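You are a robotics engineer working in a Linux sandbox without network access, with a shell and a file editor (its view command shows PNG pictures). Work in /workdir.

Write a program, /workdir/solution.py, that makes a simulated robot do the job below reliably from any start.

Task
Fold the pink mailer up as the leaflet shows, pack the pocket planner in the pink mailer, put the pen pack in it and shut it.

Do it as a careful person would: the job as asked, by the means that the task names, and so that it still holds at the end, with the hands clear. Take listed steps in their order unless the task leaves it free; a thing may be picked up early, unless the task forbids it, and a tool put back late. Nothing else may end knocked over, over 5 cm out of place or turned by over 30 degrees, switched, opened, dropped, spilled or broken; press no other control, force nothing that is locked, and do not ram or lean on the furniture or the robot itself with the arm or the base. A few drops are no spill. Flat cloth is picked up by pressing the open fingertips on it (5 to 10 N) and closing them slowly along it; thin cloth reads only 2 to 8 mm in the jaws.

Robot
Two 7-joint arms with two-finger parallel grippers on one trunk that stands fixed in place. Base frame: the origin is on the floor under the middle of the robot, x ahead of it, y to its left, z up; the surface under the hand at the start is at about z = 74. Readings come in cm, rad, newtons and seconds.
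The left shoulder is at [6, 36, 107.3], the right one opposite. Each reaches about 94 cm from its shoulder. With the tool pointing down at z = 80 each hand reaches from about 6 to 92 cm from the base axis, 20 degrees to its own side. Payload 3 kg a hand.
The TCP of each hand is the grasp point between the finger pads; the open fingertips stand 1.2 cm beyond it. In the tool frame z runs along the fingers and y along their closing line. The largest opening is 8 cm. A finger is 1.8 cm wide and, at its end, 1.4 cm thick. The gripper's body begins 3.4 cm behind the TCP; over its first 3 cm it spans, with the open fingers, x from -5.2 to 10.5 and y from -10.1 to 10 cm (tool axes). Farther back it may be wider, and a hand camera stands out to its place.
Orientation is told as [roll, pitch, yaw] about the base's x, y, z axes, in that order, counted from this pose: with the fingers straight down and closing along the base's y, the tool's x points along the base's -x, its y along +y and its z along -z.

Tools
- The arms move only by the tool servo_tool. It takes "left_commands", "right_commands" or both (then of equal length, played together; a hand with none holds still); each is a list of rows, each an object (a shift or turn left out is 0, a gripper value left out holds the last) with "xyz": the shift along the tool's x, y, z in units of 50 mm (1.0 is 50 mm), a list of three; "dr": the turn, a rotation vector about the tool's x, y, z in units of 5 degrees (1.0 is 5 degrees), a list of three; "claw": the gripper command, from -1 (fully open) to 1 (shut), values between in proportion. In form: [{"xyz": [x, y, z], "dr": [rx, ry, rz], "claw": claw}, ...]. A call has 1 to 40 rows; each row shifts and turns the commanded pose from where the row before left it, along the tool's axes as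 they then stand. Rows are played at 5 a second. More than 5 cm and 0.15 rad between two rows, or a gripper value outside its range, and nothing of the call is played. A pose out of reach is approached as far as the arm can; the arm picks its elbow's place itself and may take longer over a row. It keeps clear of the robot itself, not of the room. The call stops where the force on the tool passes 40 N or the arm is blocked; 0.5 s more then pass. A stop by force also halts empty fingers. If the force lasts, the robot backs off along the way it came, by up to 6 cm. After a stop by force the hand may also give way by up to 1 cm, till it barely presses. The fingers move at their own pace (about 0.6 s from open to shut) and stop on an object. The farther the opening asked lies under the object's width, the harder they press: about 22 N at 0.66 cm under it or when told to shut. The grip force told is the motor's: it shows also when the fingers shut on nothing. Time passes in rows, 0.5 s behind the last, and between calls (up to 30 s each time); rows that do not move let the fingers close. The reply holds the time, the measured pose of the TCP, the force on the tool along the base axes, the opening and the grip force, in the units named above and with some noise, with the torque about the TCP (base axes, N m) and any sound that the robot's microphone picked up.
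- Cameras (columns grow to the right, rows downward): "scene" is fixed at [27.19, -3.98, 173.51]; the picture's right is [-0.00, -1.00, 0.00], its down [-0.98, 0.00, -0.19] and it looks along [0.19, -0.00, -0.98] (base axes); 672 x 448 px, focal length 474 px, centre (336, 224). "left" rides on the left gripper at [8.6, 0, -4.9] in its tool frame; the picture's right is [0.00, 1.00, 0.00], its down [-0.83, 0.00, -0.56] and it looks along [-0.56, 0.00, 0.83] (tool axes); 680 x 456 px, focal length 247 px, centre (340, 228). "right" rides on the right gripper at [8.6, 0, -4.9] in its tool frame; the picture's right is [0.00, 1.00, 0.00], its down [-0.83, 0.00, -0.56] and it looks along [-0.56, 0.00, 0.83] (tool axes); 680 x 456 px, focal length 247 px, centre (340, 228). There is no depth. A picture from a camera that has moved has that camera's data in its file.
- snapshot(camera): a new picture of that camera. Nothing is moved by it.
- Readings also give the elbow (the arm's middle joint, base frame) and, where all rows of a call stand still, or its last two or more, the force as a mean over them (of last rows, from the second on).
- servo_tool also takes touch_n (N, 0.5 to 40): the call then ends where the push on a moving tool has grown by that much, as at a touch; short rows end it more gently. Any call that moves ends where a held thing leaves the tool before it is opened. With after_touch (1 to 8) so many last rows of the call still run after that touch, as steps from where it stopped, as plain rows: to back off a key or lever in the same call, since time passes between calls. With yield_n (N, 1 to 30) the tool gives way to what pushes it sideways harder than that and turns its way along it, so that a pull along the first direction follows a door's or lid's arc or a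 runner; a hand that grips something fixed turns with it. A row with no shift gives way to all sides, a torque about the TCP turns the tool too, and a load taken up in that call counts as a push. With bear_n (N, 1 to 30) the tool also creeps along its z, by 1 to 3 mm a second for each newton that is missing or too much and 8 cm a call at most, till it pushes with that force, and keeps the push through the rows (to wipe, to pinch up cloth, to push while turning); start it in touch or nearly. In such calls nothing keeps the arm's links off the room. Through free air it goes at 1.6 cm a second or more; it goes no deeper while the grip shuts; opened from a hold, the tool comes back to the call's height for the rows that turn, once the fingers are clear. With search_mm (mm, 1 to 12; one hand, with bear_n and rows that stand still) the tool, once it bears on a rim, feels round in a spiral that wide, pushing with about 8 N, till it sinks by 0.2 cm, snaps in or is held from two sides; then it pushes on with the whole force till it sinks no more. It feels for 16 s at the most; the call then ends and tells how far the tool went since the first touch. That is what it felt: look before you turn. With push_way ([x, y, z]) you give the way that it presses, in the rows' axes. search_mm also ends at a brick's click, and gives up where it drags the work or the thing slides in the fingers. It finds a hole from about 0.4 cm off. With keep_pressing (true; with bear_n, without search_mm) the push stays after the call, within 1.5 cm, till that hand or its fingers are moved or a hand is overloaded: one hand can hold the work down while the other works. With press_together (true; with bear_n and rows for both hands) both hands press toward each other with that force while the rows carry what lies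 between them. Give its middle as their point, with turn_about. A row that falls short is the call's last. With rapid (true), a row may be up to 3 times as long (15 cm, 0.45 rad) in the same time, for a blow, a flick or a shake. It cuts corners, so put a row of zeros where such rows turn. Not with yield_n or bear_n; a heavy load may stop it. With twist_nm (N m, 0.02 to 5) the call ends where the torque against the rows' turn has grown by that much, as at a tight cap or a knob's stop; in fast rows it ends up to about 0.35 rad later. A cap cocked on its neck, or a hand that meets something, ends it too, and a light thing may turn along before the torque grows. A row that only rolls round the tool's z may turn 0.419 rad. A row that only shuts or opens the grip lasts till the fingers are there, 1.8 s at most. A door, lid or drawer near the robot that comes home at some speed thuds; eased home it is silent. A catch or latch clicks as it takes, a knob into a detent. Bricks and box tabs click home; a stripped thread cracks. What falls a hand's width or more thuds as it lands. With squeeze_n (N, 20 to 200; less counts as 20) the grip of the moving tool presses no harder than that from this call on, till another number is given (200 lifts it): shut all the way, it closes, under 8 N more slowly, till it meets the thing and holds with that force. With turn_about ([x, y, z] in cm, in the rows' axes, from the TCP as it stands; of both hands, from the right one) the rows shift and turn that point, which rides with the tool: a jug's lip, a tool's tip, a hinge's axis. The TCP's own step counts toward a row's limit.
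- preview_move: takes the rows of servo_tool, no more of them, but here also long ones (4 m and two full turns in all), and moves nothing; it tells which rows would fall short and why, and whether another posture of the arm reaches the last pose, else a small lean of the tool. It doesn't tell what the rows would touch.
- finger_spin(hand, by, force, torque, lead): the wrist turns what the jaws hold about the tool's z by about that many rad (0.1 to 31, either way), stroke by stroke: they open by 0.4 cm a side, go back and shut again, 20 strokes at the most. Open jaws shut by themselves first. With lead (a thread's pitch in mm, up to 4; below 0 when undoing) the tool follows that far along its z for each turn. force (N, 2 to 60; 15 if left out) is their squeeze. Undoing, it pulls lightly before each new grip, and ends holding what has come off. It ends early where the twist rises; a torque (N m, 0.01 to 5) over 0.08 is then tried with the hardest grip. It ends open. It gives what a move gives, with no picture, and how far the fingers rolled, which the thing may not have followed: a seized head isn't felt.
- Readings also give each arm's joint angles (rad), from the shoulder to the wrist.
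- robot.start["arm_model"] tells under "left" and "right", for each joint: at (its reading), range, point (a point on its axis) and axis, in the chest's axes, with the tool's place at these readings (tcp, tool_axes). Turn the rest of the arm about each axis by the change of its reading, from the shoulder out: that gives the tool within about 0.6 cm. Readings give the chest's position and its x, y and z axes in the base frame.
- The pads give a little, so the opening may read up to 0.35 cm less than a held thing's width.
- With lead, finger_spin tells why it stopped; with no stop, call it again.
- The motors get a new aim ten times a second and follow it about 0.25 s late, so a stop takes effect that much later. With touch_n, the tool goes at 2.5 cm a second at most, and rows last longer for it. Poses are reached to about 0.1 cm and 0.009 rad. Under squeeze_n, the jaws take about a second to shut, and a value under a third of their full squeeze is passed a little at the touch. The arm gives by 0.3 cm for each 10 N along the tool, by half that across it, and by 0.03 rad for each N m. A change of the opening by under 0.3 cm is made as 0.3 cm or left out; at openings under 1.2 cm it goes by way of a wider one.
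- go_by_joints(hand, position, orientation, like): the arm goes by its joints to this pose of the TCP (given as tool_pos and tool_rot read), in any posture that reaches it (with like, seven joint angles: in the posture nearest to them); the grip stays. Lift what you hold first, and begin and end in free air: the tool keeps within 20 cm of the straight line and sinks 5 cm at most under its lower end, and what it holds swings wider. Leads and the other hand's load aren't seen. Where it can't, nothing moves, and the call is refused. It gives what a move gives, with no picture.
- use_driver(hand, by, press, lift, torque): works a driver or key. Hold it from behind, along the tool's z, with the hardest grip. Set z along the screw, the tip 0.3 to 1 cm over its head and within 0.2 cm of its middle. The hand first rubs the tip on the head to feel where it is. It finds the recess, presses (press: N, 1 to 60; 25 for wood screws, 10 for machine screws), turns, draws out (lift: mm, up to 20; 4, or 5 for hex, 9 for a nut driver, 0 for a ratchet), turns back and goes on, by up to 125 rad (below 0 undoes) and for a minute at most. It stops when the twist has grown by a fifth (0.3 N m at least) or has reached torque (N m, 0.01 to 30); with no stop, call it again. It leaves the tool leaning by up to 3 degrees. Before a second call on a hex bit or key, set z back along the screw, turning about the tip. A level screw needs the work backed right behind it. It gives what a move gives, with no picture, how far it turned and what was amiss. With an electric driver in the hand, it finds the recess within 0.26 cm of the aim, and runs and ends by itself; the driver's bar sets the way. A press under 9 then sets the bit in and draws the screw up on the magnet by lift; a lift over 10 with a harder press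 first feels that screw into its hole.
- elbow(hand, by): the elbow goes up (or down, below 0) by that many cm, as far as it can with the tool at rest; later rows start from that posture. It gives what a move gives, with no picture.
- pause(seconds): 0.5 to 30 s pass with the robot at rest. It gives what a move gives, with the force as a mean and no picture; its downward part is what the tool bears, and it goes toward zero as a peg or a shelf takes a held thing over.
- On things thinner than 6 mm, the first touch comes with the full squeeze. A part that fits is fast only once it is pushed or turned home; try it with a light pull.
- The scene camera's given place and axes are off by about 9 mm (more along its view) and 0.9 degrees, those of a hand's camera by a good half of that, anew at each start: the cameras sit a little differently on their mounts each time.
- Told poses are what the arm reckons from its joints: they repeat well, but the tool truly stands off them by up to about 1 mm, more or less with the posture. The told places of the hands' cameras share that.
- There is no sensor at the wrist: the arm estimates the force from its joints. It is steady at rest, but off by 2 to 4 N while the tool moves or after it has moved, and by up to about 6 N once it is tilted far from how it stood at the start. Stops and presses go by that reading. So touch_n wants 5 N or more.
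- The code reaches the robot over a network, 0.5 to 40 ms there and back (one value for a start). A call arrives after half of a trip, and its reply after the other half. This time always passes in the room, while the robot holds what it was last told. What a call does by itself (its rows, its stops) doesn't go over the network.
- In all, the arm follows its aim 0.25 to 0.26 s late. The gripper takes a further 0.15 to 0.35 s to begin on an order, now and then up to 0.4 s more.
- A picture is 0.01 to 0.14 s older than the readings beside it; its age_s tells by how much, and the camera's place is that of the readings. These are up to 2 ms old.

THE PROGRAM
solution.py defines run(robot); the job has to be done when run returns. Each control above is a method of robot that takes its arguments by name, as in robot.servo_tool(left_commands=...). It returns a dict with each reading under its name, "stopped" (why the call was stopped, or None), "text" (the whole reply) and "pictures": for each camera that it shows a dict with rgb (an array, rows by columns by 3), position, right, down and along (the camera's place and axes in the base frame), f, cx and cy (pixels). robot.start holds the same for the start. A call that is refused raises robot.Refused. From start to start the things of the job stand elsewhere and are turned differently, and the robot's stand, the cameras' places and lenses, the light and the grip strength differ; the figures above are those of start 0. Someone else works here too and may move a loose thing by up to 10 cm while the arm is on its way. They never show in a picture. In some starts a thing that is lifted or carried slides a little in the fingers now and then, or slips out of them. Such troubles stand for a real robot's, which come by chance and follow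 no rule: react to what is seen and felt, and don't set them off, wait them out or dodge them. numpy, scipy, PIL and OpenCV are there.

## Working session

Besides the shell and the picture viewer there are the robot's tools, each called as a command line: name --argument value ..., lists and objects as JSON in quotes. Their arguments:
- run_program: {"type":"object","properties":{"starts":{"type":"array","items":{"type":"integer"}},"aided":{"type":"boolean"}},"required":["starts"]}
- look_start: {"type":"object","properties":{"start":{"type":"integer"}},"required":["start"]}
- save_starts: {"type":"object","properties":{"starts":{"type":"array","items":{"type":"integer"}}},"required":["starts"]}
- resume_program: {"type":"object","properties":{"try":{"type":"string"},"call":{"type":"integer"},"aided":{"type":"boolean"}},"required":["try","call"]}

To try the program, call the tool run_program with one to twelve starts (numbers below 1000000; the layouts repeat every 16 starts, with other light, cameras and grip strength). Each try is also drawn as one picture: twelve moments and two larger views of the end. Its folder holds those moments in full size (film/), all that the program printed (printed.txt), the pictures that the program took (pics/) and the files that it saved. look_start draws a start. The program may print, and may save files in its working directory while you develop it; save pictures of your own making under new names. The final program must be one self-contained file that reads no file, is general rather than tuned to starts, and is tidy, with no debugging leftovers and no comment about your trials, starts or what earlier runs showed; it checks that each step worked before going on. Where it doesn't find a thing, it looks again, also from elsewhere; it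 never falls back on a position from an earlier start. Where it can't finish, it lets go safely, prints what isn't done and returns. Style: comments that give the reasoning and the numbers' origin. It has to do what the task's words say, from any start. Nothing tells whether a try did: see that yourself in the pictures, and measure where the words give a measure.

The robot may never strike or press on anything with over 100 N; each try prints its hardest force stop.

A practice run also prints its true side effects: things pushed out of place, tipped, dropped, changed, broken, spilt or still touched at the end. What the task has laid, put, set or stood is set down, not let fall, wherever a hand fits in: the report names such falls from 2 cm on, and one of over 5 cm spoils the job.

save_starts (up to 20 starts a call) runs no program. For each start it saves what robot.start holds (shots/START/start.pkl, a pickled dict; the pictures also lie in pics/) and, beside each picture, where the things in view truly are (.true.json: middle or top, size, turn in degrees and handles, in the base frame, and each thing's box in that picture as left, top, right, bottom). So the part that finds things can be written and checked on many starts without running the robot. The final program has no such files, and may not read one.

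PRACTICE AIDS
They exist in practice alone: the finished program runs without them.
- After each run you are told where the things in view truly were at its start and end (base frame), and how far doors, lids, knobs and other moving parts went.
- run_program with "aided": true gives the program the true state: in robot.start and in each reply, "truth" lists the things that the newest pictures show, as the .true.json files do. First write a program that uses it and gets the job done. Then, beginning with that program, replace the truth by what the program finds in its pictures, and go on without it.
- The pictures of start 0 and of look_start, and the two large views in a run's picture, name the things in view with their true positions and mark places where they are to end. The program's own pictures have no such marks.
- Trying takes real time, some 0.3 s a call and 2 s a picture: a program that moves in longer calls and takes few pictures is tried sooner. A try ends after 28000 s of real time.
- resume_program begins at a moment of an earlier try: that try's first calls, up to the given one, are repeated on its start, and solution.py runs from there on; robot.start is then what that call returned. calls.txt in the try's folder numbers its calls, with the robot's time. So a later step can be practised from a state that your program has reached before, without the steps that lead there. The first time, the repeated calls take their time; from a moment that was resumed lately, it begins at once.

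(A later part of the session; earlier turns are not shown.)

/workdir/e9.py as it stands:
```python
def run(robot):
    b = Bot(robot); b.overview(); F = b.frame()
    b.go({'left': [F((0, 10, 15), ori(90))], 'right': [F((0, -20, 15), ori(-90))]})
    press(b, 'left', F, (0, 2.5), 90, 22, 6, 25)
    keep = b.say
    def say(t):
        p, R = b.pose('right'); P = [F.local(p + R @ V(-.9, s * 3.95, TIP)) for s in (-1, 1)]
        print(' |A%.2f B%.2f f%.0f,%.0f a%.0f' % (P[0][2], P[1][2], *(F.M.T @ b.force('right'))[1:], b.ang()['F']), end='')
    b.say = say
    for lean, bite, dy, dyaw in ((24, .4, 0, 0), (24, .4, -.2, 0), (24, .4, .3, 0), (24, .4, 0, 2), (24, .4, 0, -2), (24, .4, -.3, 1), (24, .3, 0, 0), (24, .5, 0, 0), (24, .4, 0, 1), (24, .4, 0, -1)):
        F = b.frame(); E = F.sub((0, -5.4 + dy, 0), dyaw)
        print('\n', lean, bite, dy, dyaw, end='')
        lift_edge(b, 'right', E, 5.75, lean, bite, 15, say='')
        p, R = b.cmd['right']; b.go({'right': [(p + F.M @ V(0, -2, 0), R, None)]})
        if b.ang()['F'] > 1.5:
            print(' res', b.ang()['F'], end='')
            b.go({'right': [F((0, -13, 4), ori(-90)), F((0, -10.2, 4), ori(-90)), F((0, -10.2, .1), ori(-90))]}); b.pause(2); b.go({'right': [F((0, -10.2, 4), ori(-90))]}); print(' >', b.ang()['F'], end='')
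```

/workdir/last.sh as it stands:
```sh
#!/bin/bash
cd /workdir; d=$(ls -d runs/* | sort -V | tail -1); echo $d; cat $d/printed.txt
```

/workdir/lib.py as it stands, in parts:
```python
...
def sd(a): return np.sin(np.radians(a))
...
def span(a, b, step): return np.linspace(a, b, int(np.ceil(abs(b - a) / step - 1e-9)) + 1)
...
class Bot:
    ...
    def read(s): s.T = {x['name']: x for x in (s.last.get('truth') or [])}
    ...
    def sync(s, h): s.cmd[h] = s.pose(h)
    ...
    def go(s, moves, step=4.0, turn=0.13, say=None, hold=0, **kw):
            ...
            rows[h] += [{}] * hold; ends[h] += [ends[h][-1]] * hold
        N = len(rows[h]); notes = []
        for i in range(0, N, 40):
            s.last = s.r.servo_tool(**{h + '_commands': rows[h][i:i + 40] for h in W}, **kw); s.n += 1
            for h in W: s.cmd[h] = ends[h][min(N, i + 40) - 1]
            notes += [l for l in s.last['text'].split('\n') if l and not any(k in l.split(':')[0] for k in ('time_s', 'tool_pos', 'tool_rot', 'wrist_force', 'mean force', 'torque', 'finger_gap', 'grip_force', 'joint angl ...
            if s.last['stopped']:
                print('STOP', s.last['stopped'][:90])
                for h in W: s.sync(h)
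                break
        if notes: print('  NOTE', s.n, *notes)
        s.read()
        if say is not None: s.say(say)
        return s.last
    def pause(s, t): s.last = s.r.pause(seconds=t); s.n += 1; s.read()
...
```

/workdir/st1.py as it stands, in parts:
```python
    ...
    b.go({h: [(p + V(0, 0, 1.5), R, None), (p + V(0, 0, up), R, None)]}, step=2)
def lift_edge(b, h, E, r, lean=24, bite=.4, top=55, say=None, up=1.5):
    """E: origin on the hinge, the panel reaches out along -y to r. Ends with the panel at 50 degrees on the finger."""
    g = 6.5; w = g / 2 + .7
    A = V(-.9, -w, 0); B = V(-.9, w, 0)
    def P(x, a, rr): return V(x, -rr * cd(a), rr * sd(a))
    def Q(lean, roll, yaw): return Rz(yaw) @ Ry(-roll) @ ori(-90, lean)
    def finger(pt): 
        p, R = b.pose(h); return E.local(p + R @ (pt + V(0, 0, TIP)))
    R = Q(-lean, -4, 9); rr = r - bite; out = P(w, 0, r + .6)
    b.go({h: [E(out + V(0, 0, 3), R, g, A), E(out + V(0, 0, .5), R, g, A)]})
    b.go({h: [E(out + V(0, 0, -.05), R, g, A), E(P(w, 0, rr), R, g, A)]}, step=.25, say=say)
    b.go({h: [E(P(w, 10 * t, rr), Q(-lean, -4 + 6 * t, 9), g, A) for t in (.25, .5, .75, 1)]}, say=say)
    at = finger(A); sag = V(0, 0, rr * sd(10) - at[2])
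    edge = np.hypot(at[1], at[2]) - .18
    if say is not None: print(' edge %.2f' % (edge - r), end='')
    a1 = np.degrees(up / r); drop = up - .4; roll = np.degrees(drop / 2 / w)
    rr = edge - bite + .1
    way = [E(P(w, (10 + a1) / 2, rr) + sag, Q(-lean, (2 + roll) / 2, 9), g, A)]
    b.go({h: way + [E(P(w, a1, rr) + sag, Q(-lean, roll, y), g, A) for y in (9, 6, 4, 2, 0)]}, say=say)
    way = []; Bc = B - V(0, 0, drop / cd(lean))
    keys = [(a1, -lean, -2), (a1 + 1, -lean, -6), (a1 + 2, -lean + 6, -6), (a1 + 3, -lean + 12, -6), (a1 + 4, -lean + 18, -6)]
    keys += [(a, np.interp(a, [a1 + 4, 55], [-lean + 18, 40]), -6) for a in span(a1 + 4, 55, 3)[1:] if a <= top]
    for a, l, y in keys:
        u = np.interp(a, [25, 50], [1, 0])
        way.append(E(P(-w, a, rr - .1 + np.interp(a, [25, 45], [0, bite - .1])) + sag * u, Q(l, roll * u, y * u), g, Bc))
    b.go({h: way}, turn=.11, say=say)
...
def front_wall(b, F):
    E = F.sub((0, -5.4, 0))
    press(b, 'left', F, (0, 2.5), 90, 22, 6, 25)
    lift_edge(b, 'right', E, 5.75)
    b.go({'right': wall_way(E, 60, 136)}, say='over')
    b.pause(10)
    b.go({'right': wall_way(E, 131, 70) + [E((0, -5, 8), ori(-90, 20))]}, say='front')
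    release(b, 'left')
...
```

resume_program --try "016_start1" --call 2 --aided true

```text
start 1: the program ran to its end; ended at 99 s after 65 calls; force stops 9, the hardest at 48 N; side effects: order box is still touched; picture: runs/025_start1/film.png
truly, at the start (base frame, cm): pink mailer middle [54.0, 7.7, 74.1], turned 6.0 degrees; pocket planner middle [54.4, -24.8, 75.2], turned -108.0 degrees; pink mailer inside top [54.0, 8.1, 74.3], turned 6.0 degrees; pen pack middle [63.6, -28.1, 75.2], turned -113.0 degrees; pink mailer back wall middle [53.1, 16.1, 74.1], turned to -0.0 degrees (shut 90.0, open 0.0); pink mailer lid middle [52.2, 24.2, 74.1], turned to -0.0 degrees (shut 90.0, open 0.0); pink mailer left back ear middle [42.3, 14.7, 74.1], turned to 0.0 degrees (shut 90.0, open 0.0); pink mailer right back ear middle [63.9, 17.1, 74.1], turned to 0.0 degrees (shut 90.0, open 0.0); pink mailer left lid wing middle [42.4, 23.2, 74.1], turned to 0.0 degrees (shut 90.0, open 0.0); pink mailer right lid wing middle [62.0, 25.3, 74.1], turned to 0.0 degrees (shut 90.0, open 0.0); pink mailer left outer wall middle [42.3, 6.4, 74.1], turned to -0.0 degrees (shut 90.0, open 0.0); pink mailer tuck flap middle [51.3, 32.0, 74.1], turned to -0.0 degrees (shut 90.0, open 0.0); pink mailer right outer wall middle [65.8, 9.1, 74.1], turned to -0.0 degrees (shut 90.0, open 0.0); pink mailer left wall top middle [39.0, 6.1, 74.1], turned to 0.0 degrees (shut 90.0, open 0.0); pink mailer front wall middle [54.9, -0.5, 74.1], turned to 0.0 degrees (shut 90.0, open 0.0); pink mailer right wall top middle [69.0, 9.4, 74.1], turned to 0.0 degrees (shut 90.0, open 0.0)
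truly, at the end (base frame, cm): pink mailer middle [54.3, 8.4, 74.1], turned 9.0 degrees; pocket planner middle [54.4, -24.8, 75.2], turned -108.0 degrees; pink mailer inside top [54.3, 8.8, 74.3], turned 9.0 degrees; pen pack middle [63.6, -28.1, 75.2], turned -113.0 degrees; pink mailer back wall middle [53.1, 16.7, 74.2], turned to 0.0 degrees (shut 90.0, open 0.0); pink mailer front wall middle [55.6, 0.2, 74.2], turned to 0.0 degrees (shut 90.0, open 0.0); pink mailer left outer wall middle [42.7, 6.6, 74.2], turned to 0.1 degrees (shut 90.0, open 0.0); pink mailer left back ear middle [42.4, 14.9, 74.2], turned to 0.0 degrees (shut 90.0, open 0.0); pink mailer right front ear middle [66.3, 1.9, 74.2], turned to 0.0 degrees (shut 90.0, open 0.0); pink mailer right outer wall middle [66.0, 10.2, 74.2], turned to 0.0 degrees (shut 90.0, open 0.0); pink mailer right back ear middle [63.9, 18.1, 74.2], turned to 0.0 degrees (shut 90.0, open 0.0); pink mailer left front ear middle [44.8, -1.3, 74.2], turned to 0.0 degrees (shut 90.0, open 0.0); pink mailer lid middle [51.9, 24.8, 74.2], turned to -0.0 degrees (shut 90.0, open 0.0); pink mailer left wall top middle [39.4, 6.1, 74.2], turned to 0.0 degrees (shut 90.0, open 0.0); pink mailer right wall top middle [69.3, 10.7, 74.2], turned to -0.0 degrees (shut 90.0, open 0.0); pink mailer left lid wing middle [42.1, 23.3, 74.2], turned to 0.0 degrees (shut 90.0, open 0.0)
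truly, parts that move: pink mailer back wall turns from 90 (shut) to 0 (open) degrees: -0 at the start, -0 to -0 on the way, 0 at the end; pink mailer lid turns from 90 (shut) to 0 (open) degrees: -0 at the start, -0 to -0 on the way, -0 at the end; pink mailer left back ear turns from 90 (shut) to 0 (open) degrees: 0 at the start, 0 to 0 on the way, 0 at the end; pink mailer right back ear turns from 90 (shut) to 0 (open) degrees: 0 at the start, 0 to 0 on the way, 0 at the end; pink mailer left lid wing turns from 90 (shut) to 0 (open) degrees: 0 at the start, 0 to 0 on the way, 0 at the end; pink mailer right lid wing turns from 90 (shut) to 0 (open) degrees: 0 at the start, 0 to 0 on the way, 0 at the end; pink mailer left outer wall turns from 90 (shut) to 0 (open) degrees: -0 at the start, -0 to 0.1 on the way, 0.1 at the end; pink mailer tuck flap turns from 90 (shut) to 0 (open) degrees: -0 at the start, -0 to -0 on the way, -0 at the end
4 0 2STOP stopped in row 5 (right hand): the force on the tool passed its limit at 45 N (the reading
 |A0.02 B0.54 f-8,8 a-0 |A0.02 B0.54 f-8,8 a-0 edge 0.43  NOTE 27 right hand out of reach, approached as far as the arm can: row 1 (row 1: the arm would meet the other arm; short by 1.1 cm and 0.052 rad)
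 |A0.03 B0.54 f-8,8 a-0 |A0.09 B0.67 f0,1 a0
 24 0.4 0 -2STOP stopped in row 5 (right hand): the force on the tool passed its limit at 46 N (the reading
 |A0.01 B0.55 f-8,8 a-0 |A0.01 B0.55 f-8,8 a-0 edge 0.06  NOTE 33 right hand out of reach, approached as far as the arm can: row 1 (row 1: the arm would meet the other arm; short by 1.0 cm and 0.052 rad)
 |A0.01 B0.55 f-8,8 a-0 |A0.09 B0.66 f1,0 a-0
 24 0.4 -0.3 1STOP stopped in row 5 (right hand): the force on the tool passed its limit at 48 N (the reading
 |A0.02 B0.60 f-8,8 a-0 |A0.03 B0.62 f-7,6 a0 edge -0.06  NOTE 39 right hand out of reach, approached as far as the arm can: row 1 (row 1: the arm would meet the other arm; short by 0.9 cm and 0.052 rad)
 |A0.03 B0.62 f-7,6 a0 |A0.11 B0.72 f1,0 a-0
 24 0.3 0 0STOP stopped in row 5 (right hand): the force on the tool passed its limit at 44 N (the reading
 |A0.03 B0.59 f-10,9 a-0 |A0.03 B0.59 f-9,9 a-0 edge 0.18  NOTE 45 right hand out of reach, approached as far as the arm can: row 1 (row 1: the arm would meet the other arm; short by 1.0 cm and 0.052 rad)
 |A0.03 B0.59 f-9,9 a-0 |A0.09 B0.66 f1,0 a-0
 24 0.5 0 0STOP stopped in row 5 (right hand): the force on the tool passed its limit at 44 N (the reading
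 |A0.04 B0.55 f-7,6 a-0 |A0.02 B0.54 f-7,6 a-0 edge -0.22  NOTE 51 right hand out of reach, approached as far as the arm can: row 1 (row 1: the arm would meet the other arm; short by 0.9 cm and 0.052 rad)
 |A0.02 B0.54 f-7,6 a-0 |A0.05 B0.63 f1,0 a0
 24 0.4 0 1STOP stopped in row 5 (right hand): the force on the tool passed its limit at 46 N (the reading
 |A0.04 B0.60 f-11,8 a-0 |A0.04 B0.59 f-11,8 a-0 edge 0.07  NOTE 57 right hand out of reach, approached as far as the arm can: row 1 (row 1: the arm would meet the other arm; short by 0.9 cm and 0.052 rad)
 |A0.04 B0.59 f-11,8 a-0 |A0.03 B0.66 f-2,1 a-0
 24 0.4 0 -1STOP stopped in row 5 (right hand): the force on the tool passed its limit at 46 N (the reading
 |A0.02 B0.56 f-9,9 a-0 |A0.02 B0.56 f-9,8 a-0 edge -0.00  NOTE 63 right hand out of reach, approached as far as the arm can: row 1 (row 1: the arm would meet the other arm; short by 0.9 cm and 0.052 rad)
 |A0.02 B0.56 f-9,8 a-0 |A0.06 B0.64 f0,1 a0
```

```bash
cd /workdir && python - <<'E'
s=open('st1.py').read()
s=s.replace("lean=24, bite=.4, top=55, say=None, up=1.5","lean=19, bite=.4, top=55, say=None, up=1.35")
s=s.replace("R = Q(-lean, -4, 9); rr","R = Q(-10, -4, 7); rr")
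s=s.replace("Q(-lean, -4 + 6 * t, 9), g, A) for t in","Q(-10 - (lean - 10) * .7 * t, -4 + 6 * t, 7), g, A) for t in")
s=s.replace("Q(-lean, (2 + roll) / 2, 9)","Q(-lean, (2 + roll) / 2, 7)").replace("for y in (9, 6, 4, 2, 0)","for y in (7, 4, 2, 0)")
open('st1.py','w').write(s)
s=open('e9.py').read()
s=s.replace("(24,","(19,").replace("(0, 2.5), 90, 22","(0, 2.7), 90, 25")
open('e9.py','w').write(s)
E
cat lib.py st1.py e9.py > solution.py
```

```text
(no output)
```

resume_program --try "016_start1" --call 2 --aided true

```text
start 1: the program ran to its end; ended at 94 s after 65 calls; force stops 4, the hardest at 42 N; side effects: none; picture: runs/026_start1/film.png
truly, at the start (base frame, cm): pink mailer middle [54.0, 7.7, 74.1], turned 6.0 degrees; pocket planner middle [54.4, -24.8, 75.2], turned -108.0 degrees; pink mailer inside top [54.0, 8.1, 74.3], turned 6.0 degrees; pen pack middle [63.6, -28.1, 75.2], turned -113.0 degrees; pink mailer back wall middle [53.1, 16.1, 74.1], turned to -0.0 degrees (shut 90.0, open 0.0); pink mailer lid middle [52.2, 24.2, 74.1], turned to -0.0 degrees (shut 90.0, open 0.0); pink mailer left back ear middle [42.3, 14.7, 74.1], turned to 0.0 degrees (shut 90.0, open 0.0); pink mailer right back ear middle [63.9, 17.1, 74.1], turned to 0.0 degrees (shut 90.0, open 0.0); pink mailer left lid wing middle [42.4, 23.2, 74.1], turned to 0.0 degrees (shut 90.0, open 0.0); pink mailer right lid wing middle [62.0, 25.3, 74.1], turned to 0.0 degrees (shut 90.0, open 0.0); pink mailer left outer wall middle [42.3, 6.4, 74.1], turned to -0.0 degrees (shut 90.0, open 0.0); pink mailer tuck flap middle [51.3, 32.0, 74.1], turned to -0.0 degrees (shut 90.0, open 0.0); pink mailer right outer wall middle [65.8, 9.1, 74.1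], turned to -0.0 degrees (shut 90.0, open 0.0); pink mailer left wall top middle [39.0, 6.1, 74.1], turned to 0.0 degrees (shut 90.0, open 0.0); pink mailer front wall middle [54.9, -0.5, 74.1], turned to 0.0 degrees (shut 90.0, open 0.0); pink mailer right wall top middle [69.0, 9.4, 74.1], turned to 0.0 degrees (shut 90.0, open 0.0)
truly, at the end (base frame, cm): pink mailer middle [53.0, 11.3, 74.1], turned 6.0 degrees; pocket planner middle [54.4, -24.8, 75.2], turned -108.0 degrees; pink mailer inside top [53.0, 11.7, 74.3], turned 6.0 degrees; pen pack middle [63.6, -28.1, 75.2], turned -113.0 degrees; pink mailer front wall middle [53.9, 3.1, 74.1], turned to 0.0 degrees (shut 90.0, open 0.0); pink mailer back wall middle [52.1, 19.7, 74.1], turned to -0.0 degrees (shut 90.0, open 0.0); pink mailer right outer wall middle [64.8, 12.6, 74.1], turned to 0.0 degrees (shut 90.0, open 0.0); pink mailer left outer wall middle [41.3, 10.1, 74.2], turned to 0.0 degrees (shut 90.0, open 0.0); pink mailer right front ear middle [64.7, 4.3, 74.2], turned to 0.0 degrees (shut 90.0, open 0.0); pink mailer right back ear middle [63.0, 20.7, 74.2], turned to 0.1 degrees (shut 90.0, open 0.0); pink mailer left front ear middle [43.1, 2.0, 74.1], turned to 0.0 degrees (shut 90.0, open 0.0); pink mailer left back ear middle [41.4, 18.4, 74.2], turned to 0.2 degrees (shut 90.0, open 0.0); pink mailer right wall top middle [68.0, 12.9, 74.1], turned to -0.0 degrees (shut 90.0, open 0.0); pink mailer left wall top middle [38.0, 9.7, 74.2], turned to -0.0 degrees (shut 90.0, open 0.0); pink mailer lid middle [51.3, 27.8, 74.1], turned to 0.0 degrees (shut 90.0, open 0.0); pink mailer right inner wall middle [71.2, 13.3, 74.1], turned to -0.0 degrees (shut 90.0, open 0.0)
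truly, parts that move: pink mailer back wall turns from 90 (shut) to 0 (open) degrees: -0 at the start, -0 to 1.5 on the way, -0 at the end; pink mailer lid turns from 90 (shut) to 0 (open) degrees: -0 at the start, -0 to -0 on the way, 0 at the end; pink mailer left back ear turns from 90 (shut) to 0 (open) degrees: 0 at the start, 0 to 0.2 on the way, 0.2 at the end; pink mailer right back ear turns from 90 (shut) to 0 (open) degrees: 0 at the start, 0 to 0.2 on the way, 0.1 at the end; pink mailer left lid wing turns from 90 (shut) to 0 (open) degrees: 0 at the start, 0 to 0 on the way, -0 at the end; pink mailer right lid wing turns from 90 (shut) to 0 (open) degrees: 0 at the start, 0 to 0 on the way, 0 at the end; pink mailer left outer wall turns from 90 (shut) to 0 (open) degrees: -0 at the start, -0 to 0.1 on the way, 0 at the end; pink mailer tuck flap turns from 90 (shut) to 0 (open) degrees: -0 at the start, -0 to -0 on the way, -0 at the end
 limit at 40 N (the readings
 |A0.09 B0.48 f1,0 a1 edge 0.13  NOTE 21 right hand out of reach, approached as far as the arm can: row 2 (row 2: the arm would meet the other arm; short by 0.6 cm and 0.052 rad)
 |A1.36 B1.07 f1,0 a1 |A1.70 B1.42 f0,-1 a1
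 19 0.4 0 2 |A0.08 B1.07 f-18,19 a1 |A0.15 B0.49 f-2,0 a1 edge -0.34 |A1.15 B0.82 f-3,-0 a6 |A1.52 B1.20 f1,0 a0
 19 0.4 0 -2 |A0.10 B1.09 f-18,19 a0 |A0.26 B0.58 f-2,-1 a2 edge -0.23  NOTE 33 right hand out of reach, approached as far as the arm can: row 3 (row 3: the arm would meet the other arm; short by 0.2 cm and 0.052 rad)
 |A1.14 B0.95 f1,0 a1 |A1.40 B1.26 f1,-0 a1
 19 0.4 -0.3 1STOP stopped in row 4 (right hand): the force on the tool passed its limit at 40 N (the reading
 |A0.09 B0.62 f-3,4 a1 |A0.64 B0.65 f0,0 a0 edge -0.55  NOTE 39 right hand out of reach, approached as far as the arm can: row 1 (row 1: the arm would meet the other arm; short by 0.6 cm and 0.07 rad)
 |A0.64 B0.65 f0,0 a0 |A0.85 B0.90 f-0,-0 a0
 19 0.3 0 0STOP stopped in row 4 (right hand): the force on the tool passed its limit at 40 N (the reading
 |A0.08 B0.59 f-4,5 a-0 |A0.45 B0.57 f0,0 a-0 edge -0.49  NOTE 45 right hand out of reach, approached as far as the arm can: row 1 (row 1: the arm would meet the other arm; short by 0.6 cm and 0.07 rad)
 |A0.45 B0.57 f0,0 a-0 |A0.65 B0.87 f0,-0 a0
 19 0.5 0 0STOP stopped in row 8 (right hand): the force on the tool passed its limit at 42 N (the reading
 |A0.12 B1.28 f1,3 a0 |A0.24 B0.58 f0,-0 a0 edge -0.59  NOTE 51 right hand out of reach, approached as far as the arm can: row 1 (row 1: the arm would meet the other arm; short by 0.8 cm and 0.07 rad)
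 |A0.25 B0.59 f0,-0 a0  NOTE 52 right hand out of reach, approached as far as the arm can: row 2 (row 2: the arm would meet the other arm; short by 0.2 cm and 0.052 rad)
 |A0.23 B0.61 f0,1 a0
 19 0.4 0 1  NOTE 54 right hand out of reach, approached as far as the arm can: row 3 (row 3: the arm would meet the other arm; short by 0.7 cm and 0.122 rad)
 |A0.38 B1.95 f-0,1 a0 |A0.38 B1.95 f-0,1 a0 edge 0.80 |A1.44 B2.44 f1,-0 a0  NOTE 58 right hand out of reach, approached as far as the arm can: row 2 (row 2: the arm would meet the other arm; short by 0.2 cm and 0.052 rad)
 |A1.47 B2.48 f-0,0 a0
 19 0.4 0 -1  NOTE 60 right hand out of reach, approached as far as the arm can: row 2 (row 2: the arm would meet the other arm; short by 0.8 cm and 0.105 rad)
 |A1.64 B3.13 f-0,1 a0 |A1.63 B3.12 f-0,1 a0 edge 3.53 |A2.65 B3.28 f1,1 a0 |A3.23 B3.73 f1,1 a0
```

```bash
cd /workdir && ./last.sh | head -12 | cut -c1-330; ls runs/026_start1/film
```

```text
runs/026_start1
panels 12

 19 0.4 0 0 |A0.08 B0.57 f-10,7 a0 |A0.69 B0.46 f-9,-1 a6 edge 0.03  NOTE 9 right hand out of reach, approached as far as the arm can: row 1 (row 1: the arm would meet the other arm; short by 0.3 cm and 0.07 rad)
 |A0.70 B0.47 f-9,-0 a7 |A1.15 B0.89 f1,-1 a0
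 19 0.4 -0.2 0 |A0.10 B1.10 f-18,19 a0 |A0.17 B0.52 f-9,1 a1 edge -0.13 |A1.13 B0.90 f-6,-2 a11 |A1.64 B1.40 f1,-1 a-0
 19 0.4 0.3 0 |A0.09 B1.10 f-19,16 a0STOP stopped in row 4 (left hand): the force on the tool passed its limit at 40 N (the readings
 |A0.09 B0.48 f1,0 a1 edge 0.13  NOTE 21 right hand out of reach, approached as far as the arm can: row 2 (row 2: the arm would meet the other arm; short by 0.6 cm and 0.052 rad)
 |A1.36 B1.07 f1,0 a1 |A1.70 B1.42 f0,-1 a1
 19 0.4 0 2 |A0.08 B1.07 f-18,19 a1 |A0.15 B0.49 f-2,0 a1 edge -0.34 |A1.15 B0.82 f-3,-0 a6 |A1.52 B1.20 f1,0 a0
 19 0.4 0 -2 |A0.10 B1.09 f-18,19 a0 |A0.26 B0.58 f-2,-1 a2 edge -0.23  NOTE 33 right hand out of reach, approached as far as the arm can: row 3 (row 3: the arm would meet the other arm; short by 0.2 cm and 0.052 rad)
 |A1.14 B0.95 f1,0 a1 |A1.40 B1.26 f1,-0 a1
00_0s.png
01_6s.png
02_19s.png
03_25s.png
04_38s.png
05_43s.png
06_56s.png
07_62s.png
08_73s.png
09_81s.png
10_93s.png
11_94s.png
```

```bash
cd /workdir && python - <<'E'
s=open('st1.py').read()
s=s.replace("lean=19, bite=.4, top=55, say=None, up=1.35","lean=14, bite=.4, top=55, say=None, up=1.15")
s=s.replace("P(w, 10 * t, rr), Q(-10 - (lean - 10) * .7 * t, -4 + 6 * t, 7)","P(w, 9 * t, rr), Q(-10 - (lean - 10) * t, -4 + 6 * t, 7)").replace("rr * sd(10) - at[2]","rr * sd(9) - at[2]").replace("(10 + a1) / 2","(9 + a1) / 2").replace("drop = up - .4","drop = up - .3")
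s=s.replace("keys = [(a1, -lean, -2), (a1 + 1, -lean, -6), (a1 + 2, -lean + 6, -6), (a1 + 3, -lean + 12, -6), (a1 + 4, -lean + 18, -6)]","keys = [(a1, -lean, -2), (a1 + .5, -lean + 5, -3), (a1 + 1, -lean + 10, -4), (a1 + 3, -lean + 14, -6)]")
s=s.replace("[a1 + 4, 55], [-lean + 18, 40]), -6) for a in span(a1 + 4, 55, 3)","[a1 + 3, 55], [-lean + 14, 40]), -6) for a in span(a1 + 3, 55, 3)")
open('st1.py','w').write(s)
s=open('e9.py').read()
s=s.replace("(19,","(14,").replace("bite, 15,","bite, 18,")
open('e9.py','w').write(s)
s=open('lib.py').read()
s=s.replace("""                for h in W: s.sync(h)
                break
""","""                for h in W: s.sync(h)
                break
            if 'out of reach' in s.last['text']:
                for h in W: s.sync(h)
                break
""")
open('lib.py','w').write(s)
E
cat lib.py st1.py e9.py > solution.py
```

```text
(no output)
```

resume_program --try "016_start1" --call 2 --aided true

```text
start 1: the program ran to its end; ended at 98 s after 65 calls; force stops 0; side effects: order box is still touched; picture: runs/027_start1/film.png
truly, at the start (base frame, cm): pink mailer middle [54.0, 7.7, 74.1], turned 6.0 degrees; pocket planner middle [54.4, -24.8, 75.2], turned -108.0 degrees; pink mailer inside top [54.0, 8.1, 74.3], turned 6.0 degrees; pen pack middle [63.6, -28.1, 75.2], turned -113.0 degrees; pink mailer back wall middle [53.1, 16.1, 74.1], turned to -0.0 degrees (shut 90.0, open 0.0); pink mailer lid middle [52.2, 24.2, 74.1], turned to -0.0 degrees (shut 90.0, open 0.0); pink mailer left back ear middle [42.3, 14.7, 74.1], turned to 0.0 degrees (shut 90.0, open 0.0); pink mailer right back ear middle [63.9, 17.1, 74.1], turned to 0.0 degrees (shut 90.0, open 0.0); pink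 mailer left lid wing middle [42.4, 23.2, 74.1], turned to 0.0 degrees (shut 90.0, open 0.0); pink mailer right lid wing middle [62.0, 25.3, 74.1], turned to 0.0 degrees (shut 90.0, open 0.0); pink mailer left outer wall middle [42.3, 6.4, 74.1], turned to -0.0 degrees (shut 90.0, open 0.0); pink mailer tuck flap middle [51.3, 32.0, 74.1], turned to -0.0 degrees (shut 90.0, open 0.0); pink mailer right outer wall middle [65.8, 9.1, 74.1], turned to -0.0 degrees (shut 90.0, open 0.0); pink mailer left wall top middle [39.0, 6.1, 74.1], turned to 0.0 degrees (shut 90.0, open 0.0); pink mailer front wall middle [54.9, -0.5, 74.1], turned to 0.0 degrees (shut 90.0, open 0.0); pink mailer right wall top middle [69.0, 9.4, 74.1], turned to 0.0 degrees (shut 90.0, open 0.0)
truly, at the end (base frame, cm): pink mailer middle [54.1, 7.9, 74.1], turned 6.0 degrees; pocket planner middle [54.4, -24.8, 75.2], turned -108.0 degrees; pink mailer inside top [54.1, 8.3, 74.3], turned 6.0 degrees; pen pack middle [63.6, -28.1, 75.2], turned -113.0 degrees; pink mailer back wall middle [53.3, 16.3, 74.2], turned to 0.1 degrees (shut 90.0, open 0.0); pink mailer front wall middle [55.0, -0.3, 74.1], turned to -0.0 degrees (shut 90.0, open 0.0); pink mailer left back ear middle [42.5, 14.9, 74.2], turned to 0.0 degrees (shut 90.0, open 0.0); pink mailer right back ear middle [64.1, 17.3, 74.2], turned to 0.0 degrees (shut 90.0, open 0.0); pink mailer left front ear middle [44.2, -1.4, 74.2], turned to 0.0 degrees (shut 90.0, open 0.0); pink mailer left outer wall middle [42.4, 6.7, 74.2], turned to 0.0 degrees (shut 90.0, open 0.0); pink mailer right outer wall middle [65.9, 9.2, 74.2], turned to 0.0 degrees (shut 90.0, open 0.0); pink mailer right front ear middle [65.8, 0.9, 74.2], turned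 to 0.0 degrees (shut 90.0, open 0.0); pink mailer lid middle [52.4, 24.4, 74.2], turned to -0.1 degrees (shut 90.0, open 0.0); pink mailer left wall top middle [39.1, 6.3, 74.2], turned to -0.0 degrees (shut 90.0, open 0.0); pink mailer right wall top middle [69.1, 9.5, 74.2], turned to -0.0 degrees (shut 90.0, open 0.0); pink mailer left lid wing middle [42.6, 23.4, 74.2], turned to -0.0 degrees (shut 90.0, open 0.0)
truly, parts that move: pink mailer back wall turns from 90 (shut) to 0 (open) degrees: -0 at the start, -0 to 0.2 on the way, 0.1 at the end; pink mailer lid turns from 90 (shut) to 0 (open) degrees: -0 at the start, -0.1 to -0 on the way, -0.1 at the end; pink mailer left back ear turns from 90 (shut) to 0 (open) degrees: 0 at the start, 0 to 0 on the way, 0 at the end; pink mailer right back ear turns from 90 (shut) to 0 (open) degrees: 0 at the start, 0 to 0 on the way, 0 at the end; pink mailer left lid wing turns from 90 (shut) to 0 (open) degrees: 0 at the start, 0 to 0 on the way, -0 at the end; pink mailer right lid wing turns from 90 (shut) to 0 (open) degrees: 0 at the start, 0 to 0 on the way, 0 at the end; pink mailer left outer wall turns from 90 (shut) to 0 (open) degrees: -0 at the start, -0 to -0 on the way, 0 at the end; pink mailer tuck flap turns from 90 (shut) to 0 (open) degrees: -0 at the start, -0 to -0 on the way, -0 at the end
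panels 12

 14 0.4 0 0 |A0.07 B0.57 f-9,7 a0 |A0.60 B0.32 f-7,-0 a6 edge -0.05 |A1.04 B0.20 f-10,-0 a10 |A1.48 B0.63 f-8,-1 a14
 14 0.4 -0.2 0 |A0.08 B0.59 f-7,5 a-0 |A0.60 B0.35 f-5,-1 a6 edge -0.22 |A1.01 B0.17 f-12,-0 a10 |A1.43 B0.58 f-9,-2 a14
 14 0.4 0.3 0 |A0.06 B0.57 f-12,6 a0 |A0.65 B0.40 f-10,1 a6 edge 0.21 |A1.04 B0.23 f-8,-1 a9 |A1.59 B0.71 f-6,-3 a13
 14 0.4 0 2 |A0.06 B0.59 f-11,3 a0 |A0.66 B0.41 f-10,-1 a6 edge 0.12 |A1.05 B0.22 f-5,-0 a10 |A1.75 B0.92 f1,-0 a-0
 14 0.4 0 -2 |A0.08 B0.61 f-6,2 a0 |A0.66 B0.39 f-5,-1 a6 edge -0.15 |A0.99 B0.15 f-7,0 a9 |A1.48 B0.63 f-6,-3 a14
 14 0.4 -0.3 1 |A0.07 B0.60 f-6,4 a0 |A0.67 B0.40 f-4,-2 a6 edge -0.19 |A1.03 B0.18 f-4,-2 a9 |A1.69 B0.85 f0,-1 a-0
 14 0.3 0 0 |A0.07 B0.60 f-6,3 a0 |A0.68 B0.44 f-5,-1 a6 edge 0.05 |A1.28 B0.43 f1,0 a-0 |A1.78 B0.93 f1,-0 a-0
 14 0.5 0 0 |A0.08 B0.62 f-8,3 a0 |A0.64 B0.42 f-8,-1 a6 edge 0.00 |A1.05 B0.24 f-8,-0 a10 |A1.76 B0.91 f-1,-0 a0
 14 0.4 0 1 |A0.07 B0.58 f-8,3 a0 |A0.65 B0.44 f-6,-1 a7 edge 0.12 |A1.06 B0.25 f-3,-2 a10 |A1.78 B0.95 f-0,-0 a-0
 14 0.4 0 -1 |A0.07 B0.60 f-7,5 a0 |A0.69 B0.44 f-5,-2 a7 edge -0.00 |A1.15 B0.32 f-0,0 a-0 |A1.76 B0.91 f1,-1 a-0
```

```bash
cd /workdir && python - <<'E'
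s=open('st1.py').read()
s=s.replace("lean=14, bite=.4, top=55, say=None, up=1.15","lean=12, bite=.8, top=55, say=None, up=1.0")
s=s.replace("rr = r - bite; out","rr = r - .45; out")
s=s.replace("P(w, 9 * t, rr), Q(-10","P(w, 8 * t, rr - (bite - .45) * t), Q(-10").replace("rr * sd(9) - at[2]","(r - bite) * sd(8) - at[2]").replace("(9 + a1) / 2","(8 + a1) / 2")
s=s.replace("""    rr = edge - bite + .1
""","""    rr = edge - bite; a1 *= r / rr; sag = sag * 1.
""")
s=s.replace("keys = [(a1, -lean, -2), (a1 + .5, -lean + 5, -3), (a1 + 1, -lean + 10, -4), (a1 + 3, -lean + 14, -6)]","keys = [(a1, -lean, -2), (a1 + 1, -lean + 2, -4), (a1 + 2, -lean + 4, -6), (a1 + 3, -lean + 7, -6)]").replace("[-lean + 14, 40]","[-lean + 7, 40]")
s=s.replace("rr - .1 + np.interp(a, [25, 45], [0, bite - .1])","rr + np.interp(a, [25, 45], [0, bite - .2])")
open('st1.py','w').write(s)
s=open('e9.py').read()
s=s.replace("(14, .4,","(12, .8,").replace("(14, .3,","(12, .6,").replace("(14, .5,","(12, 1.,")
open('e9.py','w').write(s)
E
cat lib.py st1.py e9.py > solution.py
```

```text
(no output)
```

resume_program --try "016_start1" --call 2 --aided true

```text
start 1: the program ran to its end; ended at 80 s after 65 calls; force stops 1, the hardest at 40 N; side effects: order box is still touched; picture: runs/028_start1/film.png
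truly, at the start (base frame, cm): pink mailer middle [54.0, 7.7, 74.1], turned 6.0 degrees; pocket planner middle [54.4, -24.8, 75.2], turned -108.0 degrees; pink mailer inside top [54.0, 8.1, 74.3], turned 6.0 degrees; pen pack middle [63.6, -28.1, 75.2], turned -113.0 degrees; pink mailer back wall middle [53.1, 16.1, 74.1], turned to -0.0 degrees (shut 90.0, open 0.0); pink mailer lid middle [52.2, 24.2, 74.1], turned to -0.0 degrees (shut 90.0, open 0.0); pink mailer left back ear middle [42.3, 14.7, 74.1], turned to 0.0 degrees (shut 90.0, open 0.0); pink mailer right back ear middle [63.9, 17.1, 74.1], turned to 0.0 degrees (shut 90.0, open 0.0); pink mailer left lid wing middle [42.4, 23.2, 74.1], turned to 0.0 degrees (shut 90.0, open 0.0); pink mailer right lid wing middle [62.0, 25.3, 74.1], turned to 0.0 degrees (shut 90.0, open 0.0); pink mailer left outer wall middle [42.3, 6.4, 74.1], turned to -0.0 degrees (shut 90.0, open 0.0); pink mailer tuck flap middle [51.3, 32.0, 74.1], turned to -0.0 degrees (shut 90.0, open 0.0); pink mailer right outer wall middle [65.8, 9.1, 74.1], turned to -0.0 degrees (shut 90.0, open 0.0); pink mailer left wall top middle [39.0, 6.1, 74.1], turned to 0.0 degrees (shut 90.0, open 0.0); pink mailer front wall middle [54.9, -0.5, 74.1], turned to 0.0 degrees (shut 90.0, open 0.0); pink mailer right wall top middle [69.0, 9.4, 74.1], turned to 0.0 degrees (shut 90.0, open 0.0)
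truly, at the end (base frame, cm): pink mailer middle [52.9, 13.5, 74.1], turned 8.0 degrees; pocket planner middle [54.4, -24.8, 75.2], turned -108.0 degrees; pink mailer inside top [52.9, 13.9, 74.3], turned 8.0 degrees; pen pack middle [63.6, -28.1, 75.2], turned -113.0 degrees; pink mailer front wall middle [54.0, 5.2, 74.2], turned to 0.0 degrees (shut 90.0, open 0.0); pink mailer back wall middle [51.8, 21.8, 74.1], turned to -0.0 degrees (shut 90.0, open 0.0); pink mailer right outer wall middle [64.6, 15.1, 74.1], turned to 0.0 degrees (shut 90.0, open 0.0); pink mailer right front ear middle [64.8, 6.8, 74.2], turned to 0.0 degrees (shut 90.0, open 0.0); pink mailer left front ear middle [43.3, 3.9, 74.2], turned to 0.0 degrees (shut 90.0, open 0.0); pink mailer left outer wall middle [41.2, 11.9, 74.2], turned to 0.0 degrees (shut 90.0, open 0.0); pink mailer right back ear middle [62.6, 23.1, 74.2], turned to 0.0 degrees (shut 90.0, open 0.0); pink mailer right wall top middle [67.9, 15.5, 74.2], turned to 0.0 degrees (shut 90.0, open 0.0); pink mailer left back ear middle [41.0, 20.1, 74.2], turned to 0.0 degrees (shut 90.0, open 0.0); pink mailer left wall top middle [38.0, 11.4, 74.2], turned to -0.0 degrees (shut 90.0, open 0.0); pink mailer right inner wall middle [71.1, 16.0, 74.2], turned to 0.0 degrees (shut 90.0, open 0.0); pink mailer lid middle [50.7, 29.9, 74.2], turned to 0.0 degrees (shut 90.0, open 0.0)
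truly, parts that move: pink mailer back wall turns from 90 (shut) to 0 (open) degrees: -0 at the start, -0 to 1.5 on the way, -0 at the end; pink mailer lid turns from 90 (shut) to 0 (open) degrees: -0 at the start, -0 to -0 on the way, 0 at the end; pink mailer left back ear turns from 90 (shut) to 0 (open) degrees: 0 at the start, 0 to 0 on the way, 0 at the end; pink mailer right back ear turns from 90 (shut) to 0 (open) degrees: 0 at the start, 0 to 0 on the way, 0 at the end; pink mailer left lid wing turns from 90 (shut) to 0 (open) degrees: 0 at the start, 0 to 0 on the way, 0 at the end; pink mailer right lid wing turns from 90 (shut) to 0 (open) degrees: 0 at the start, 0 to 0 on the way, 0 at the end; pink mailer left outer wall turns from 90 (shut) to 0 (open) degrees: -0 at the start, -0 to 0.1 on the way, 0 at the end; pink mailer tuck flap turns from 90 (shut) to 0 (open) degrees: -0 at the start, -0 to -0 on the way, -0 at the end
 short by 0.7 cm and 0.105 rad)
 |A0.30 B0.53 f-0,-0 a1
 12 0.8 0 -2 |A0.09 B0.60 f-1,1 a0 |A0.08 B0.50 f-2,1 a0 edge -0.62  NOTE 33 right hand out of reach, approached as far as the arm can: row 1 (row 1: the arm would meet the other arm; short by 0.9 cm and 0.035 rad)
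 |A0.08 B0.50 f-2,0 a0  NOTE 34 right hand out of reach, approached as far as the arm can: row 1 (row 1: the arm would meet the other arm; short by 0.8 cm and 0.105 rad)
 |A0.09 B0.51 f-2,0 a0
 12 0.8 -0.3 1 |A0.07 B0.61 f-2,0 a0 |A0.08 B0.57 f-0,-0 a0 edge -0.67  NOTE 39 right hand out of reach, approached as far as the arm can: row 1 (row 1: the arm would meet the other arm; short by 0.9 cm and 0.035 rad)
 |A0.08 B0.57 f-0,-0 a0  NOTE 40 right hand out of reach, approached as far as the arm can: row 1 (row 1: the arm would meet the other arm; short by 0.8 cm and 0.105 rad)
 |A0.08 B0.57 f-0,-0 a0
 12 0.6 0 0 |A0.09 B0.60 f-2,1 a0 |A0.09 B0.60 f-2,1 a0 edge -0.15  NOTE 45 right hand out of reach, approached as far as the arm can: row 1 (row 1: the arm would meet the other arm; short by 0.7 cm and 0.035 rad)
 |A0.09 B0.60 f-2,1 a0  NOTE 46 right hand out of reach, approached as far as the arm can: row 1 (row 1: the arm would meet the other arm; short by 0.5 cm and 0.07 rad)
 |A0.09 B0.60 f-2,1 a0
 12 1.0 0 0 |A0.05 B0.58 f-3,3 a0 |A0.05 B0.58 f-4,4 a0 edge -0.10  NOTE 51 right hand out of reach, approached as far as the arm can: row 1 (row 1: the arm would meet the other arm; short by 0.7 cm and 0.035 rad)
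 |A0.05 B0.58 f-3,4 a0  NOTE 52 right hand out of reach, approached as far as the arm can: row 1 (row 1: the arm would meet the other arm; short by 0.6 cm and 0.07 rad)
 |A0.05 B0.58 f-4,4 a0
 12 0.8 0 1 |A0.05 B0.58 f-4,2 a0 |A0.05 B0.58 f-4,2 a0 edge -0.11  NOTE 57 right hand out of reach, approached as far as the arm can: row 1 (row 1: the arm would meet the other arm; short by 0.7 cm and 0.035 rad)
 |A0.05 B0.58 f-4,2 a0  NOTE 58 right hand out of reach, approached as far as the arm can: row 1 (row 1: the arm would meet the other arm; short by 0.6 cm and 0.07 rad)
 |A0.05 B0.58 f-4,2 a0
 12 0.8 0 -1 |A0.04 B0.59 f-3,5 a0 |A0.04 B0.59 f-3,5 a0 edge 0.22  NOTE 63 right hand out of reach, approached as far as the arm can: row 1 (row 1: the arm would meet the other arm; short by 0.7 cm and 0.035 rad)
 |A0.04 B0.59 f-3,5 a0  NOTE 64 right hand out of reach, approached as far as the arm can: row 1 (row 1: the arm would meet the other arm; short by 0.6 cm and 0.07 rad)
 |A0.04 B0.59 f-3,5 a0
```

```bash
cd /workdir && ./last.sh | head -9 | cut -c1-260; sed -n 1,200p runs/028_start1/calls.txt | sed -n '4,8p' | cut -c1-400
```

```text
runs/028_start1
panels 12

 12 0.8 0 0 |A0.07 B0.57 f-10,7 a0 |A0.43 B0.20 f-12,0 a4 edge -0.12STOP stopped in row 5 (left hand): the force on the tool passed its limit at 40 N (the readings
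 |A0.91 B0.24 f1,1 a0 |A1.73 B1.00 f-0,0 a1
 12 0.8 -0.2 0 |A0.08 B0.63 f-4,1 a1 |A0.64 B0.42 f-3,-1 a3 edge -0.74 |A1.02 B0.32 f-3,-2 a5 |A1.26 B0.57 f0,-2 a1
 12 0.8 0.3 0 |A0.07 B0.62 f-3,0 a0 |A0.71 B0.48 f0,0 a1 edge -0.75  NOTE 21 right hand out of reach, approached as far as the arm can: row 1 (row 1: the arm would meet the other arm; short by 0.8 cm and 0.035 rad)
 |A0.70 B0.47 f0,0 a1  NOTE 22 right hand out of reach, approached as far as the arm can: row 1 (row 1: the arm would meet the other arm; short by 0.7 cm and 0.105 rad)
 |A0.70 B0.47 f0,0 a1
4 2.5 s snapshot
5 5.6 s servo_tool
6 7.5 s servo_tool
7 9.0 s servo_tool
8 10.5 s servo_tool
```

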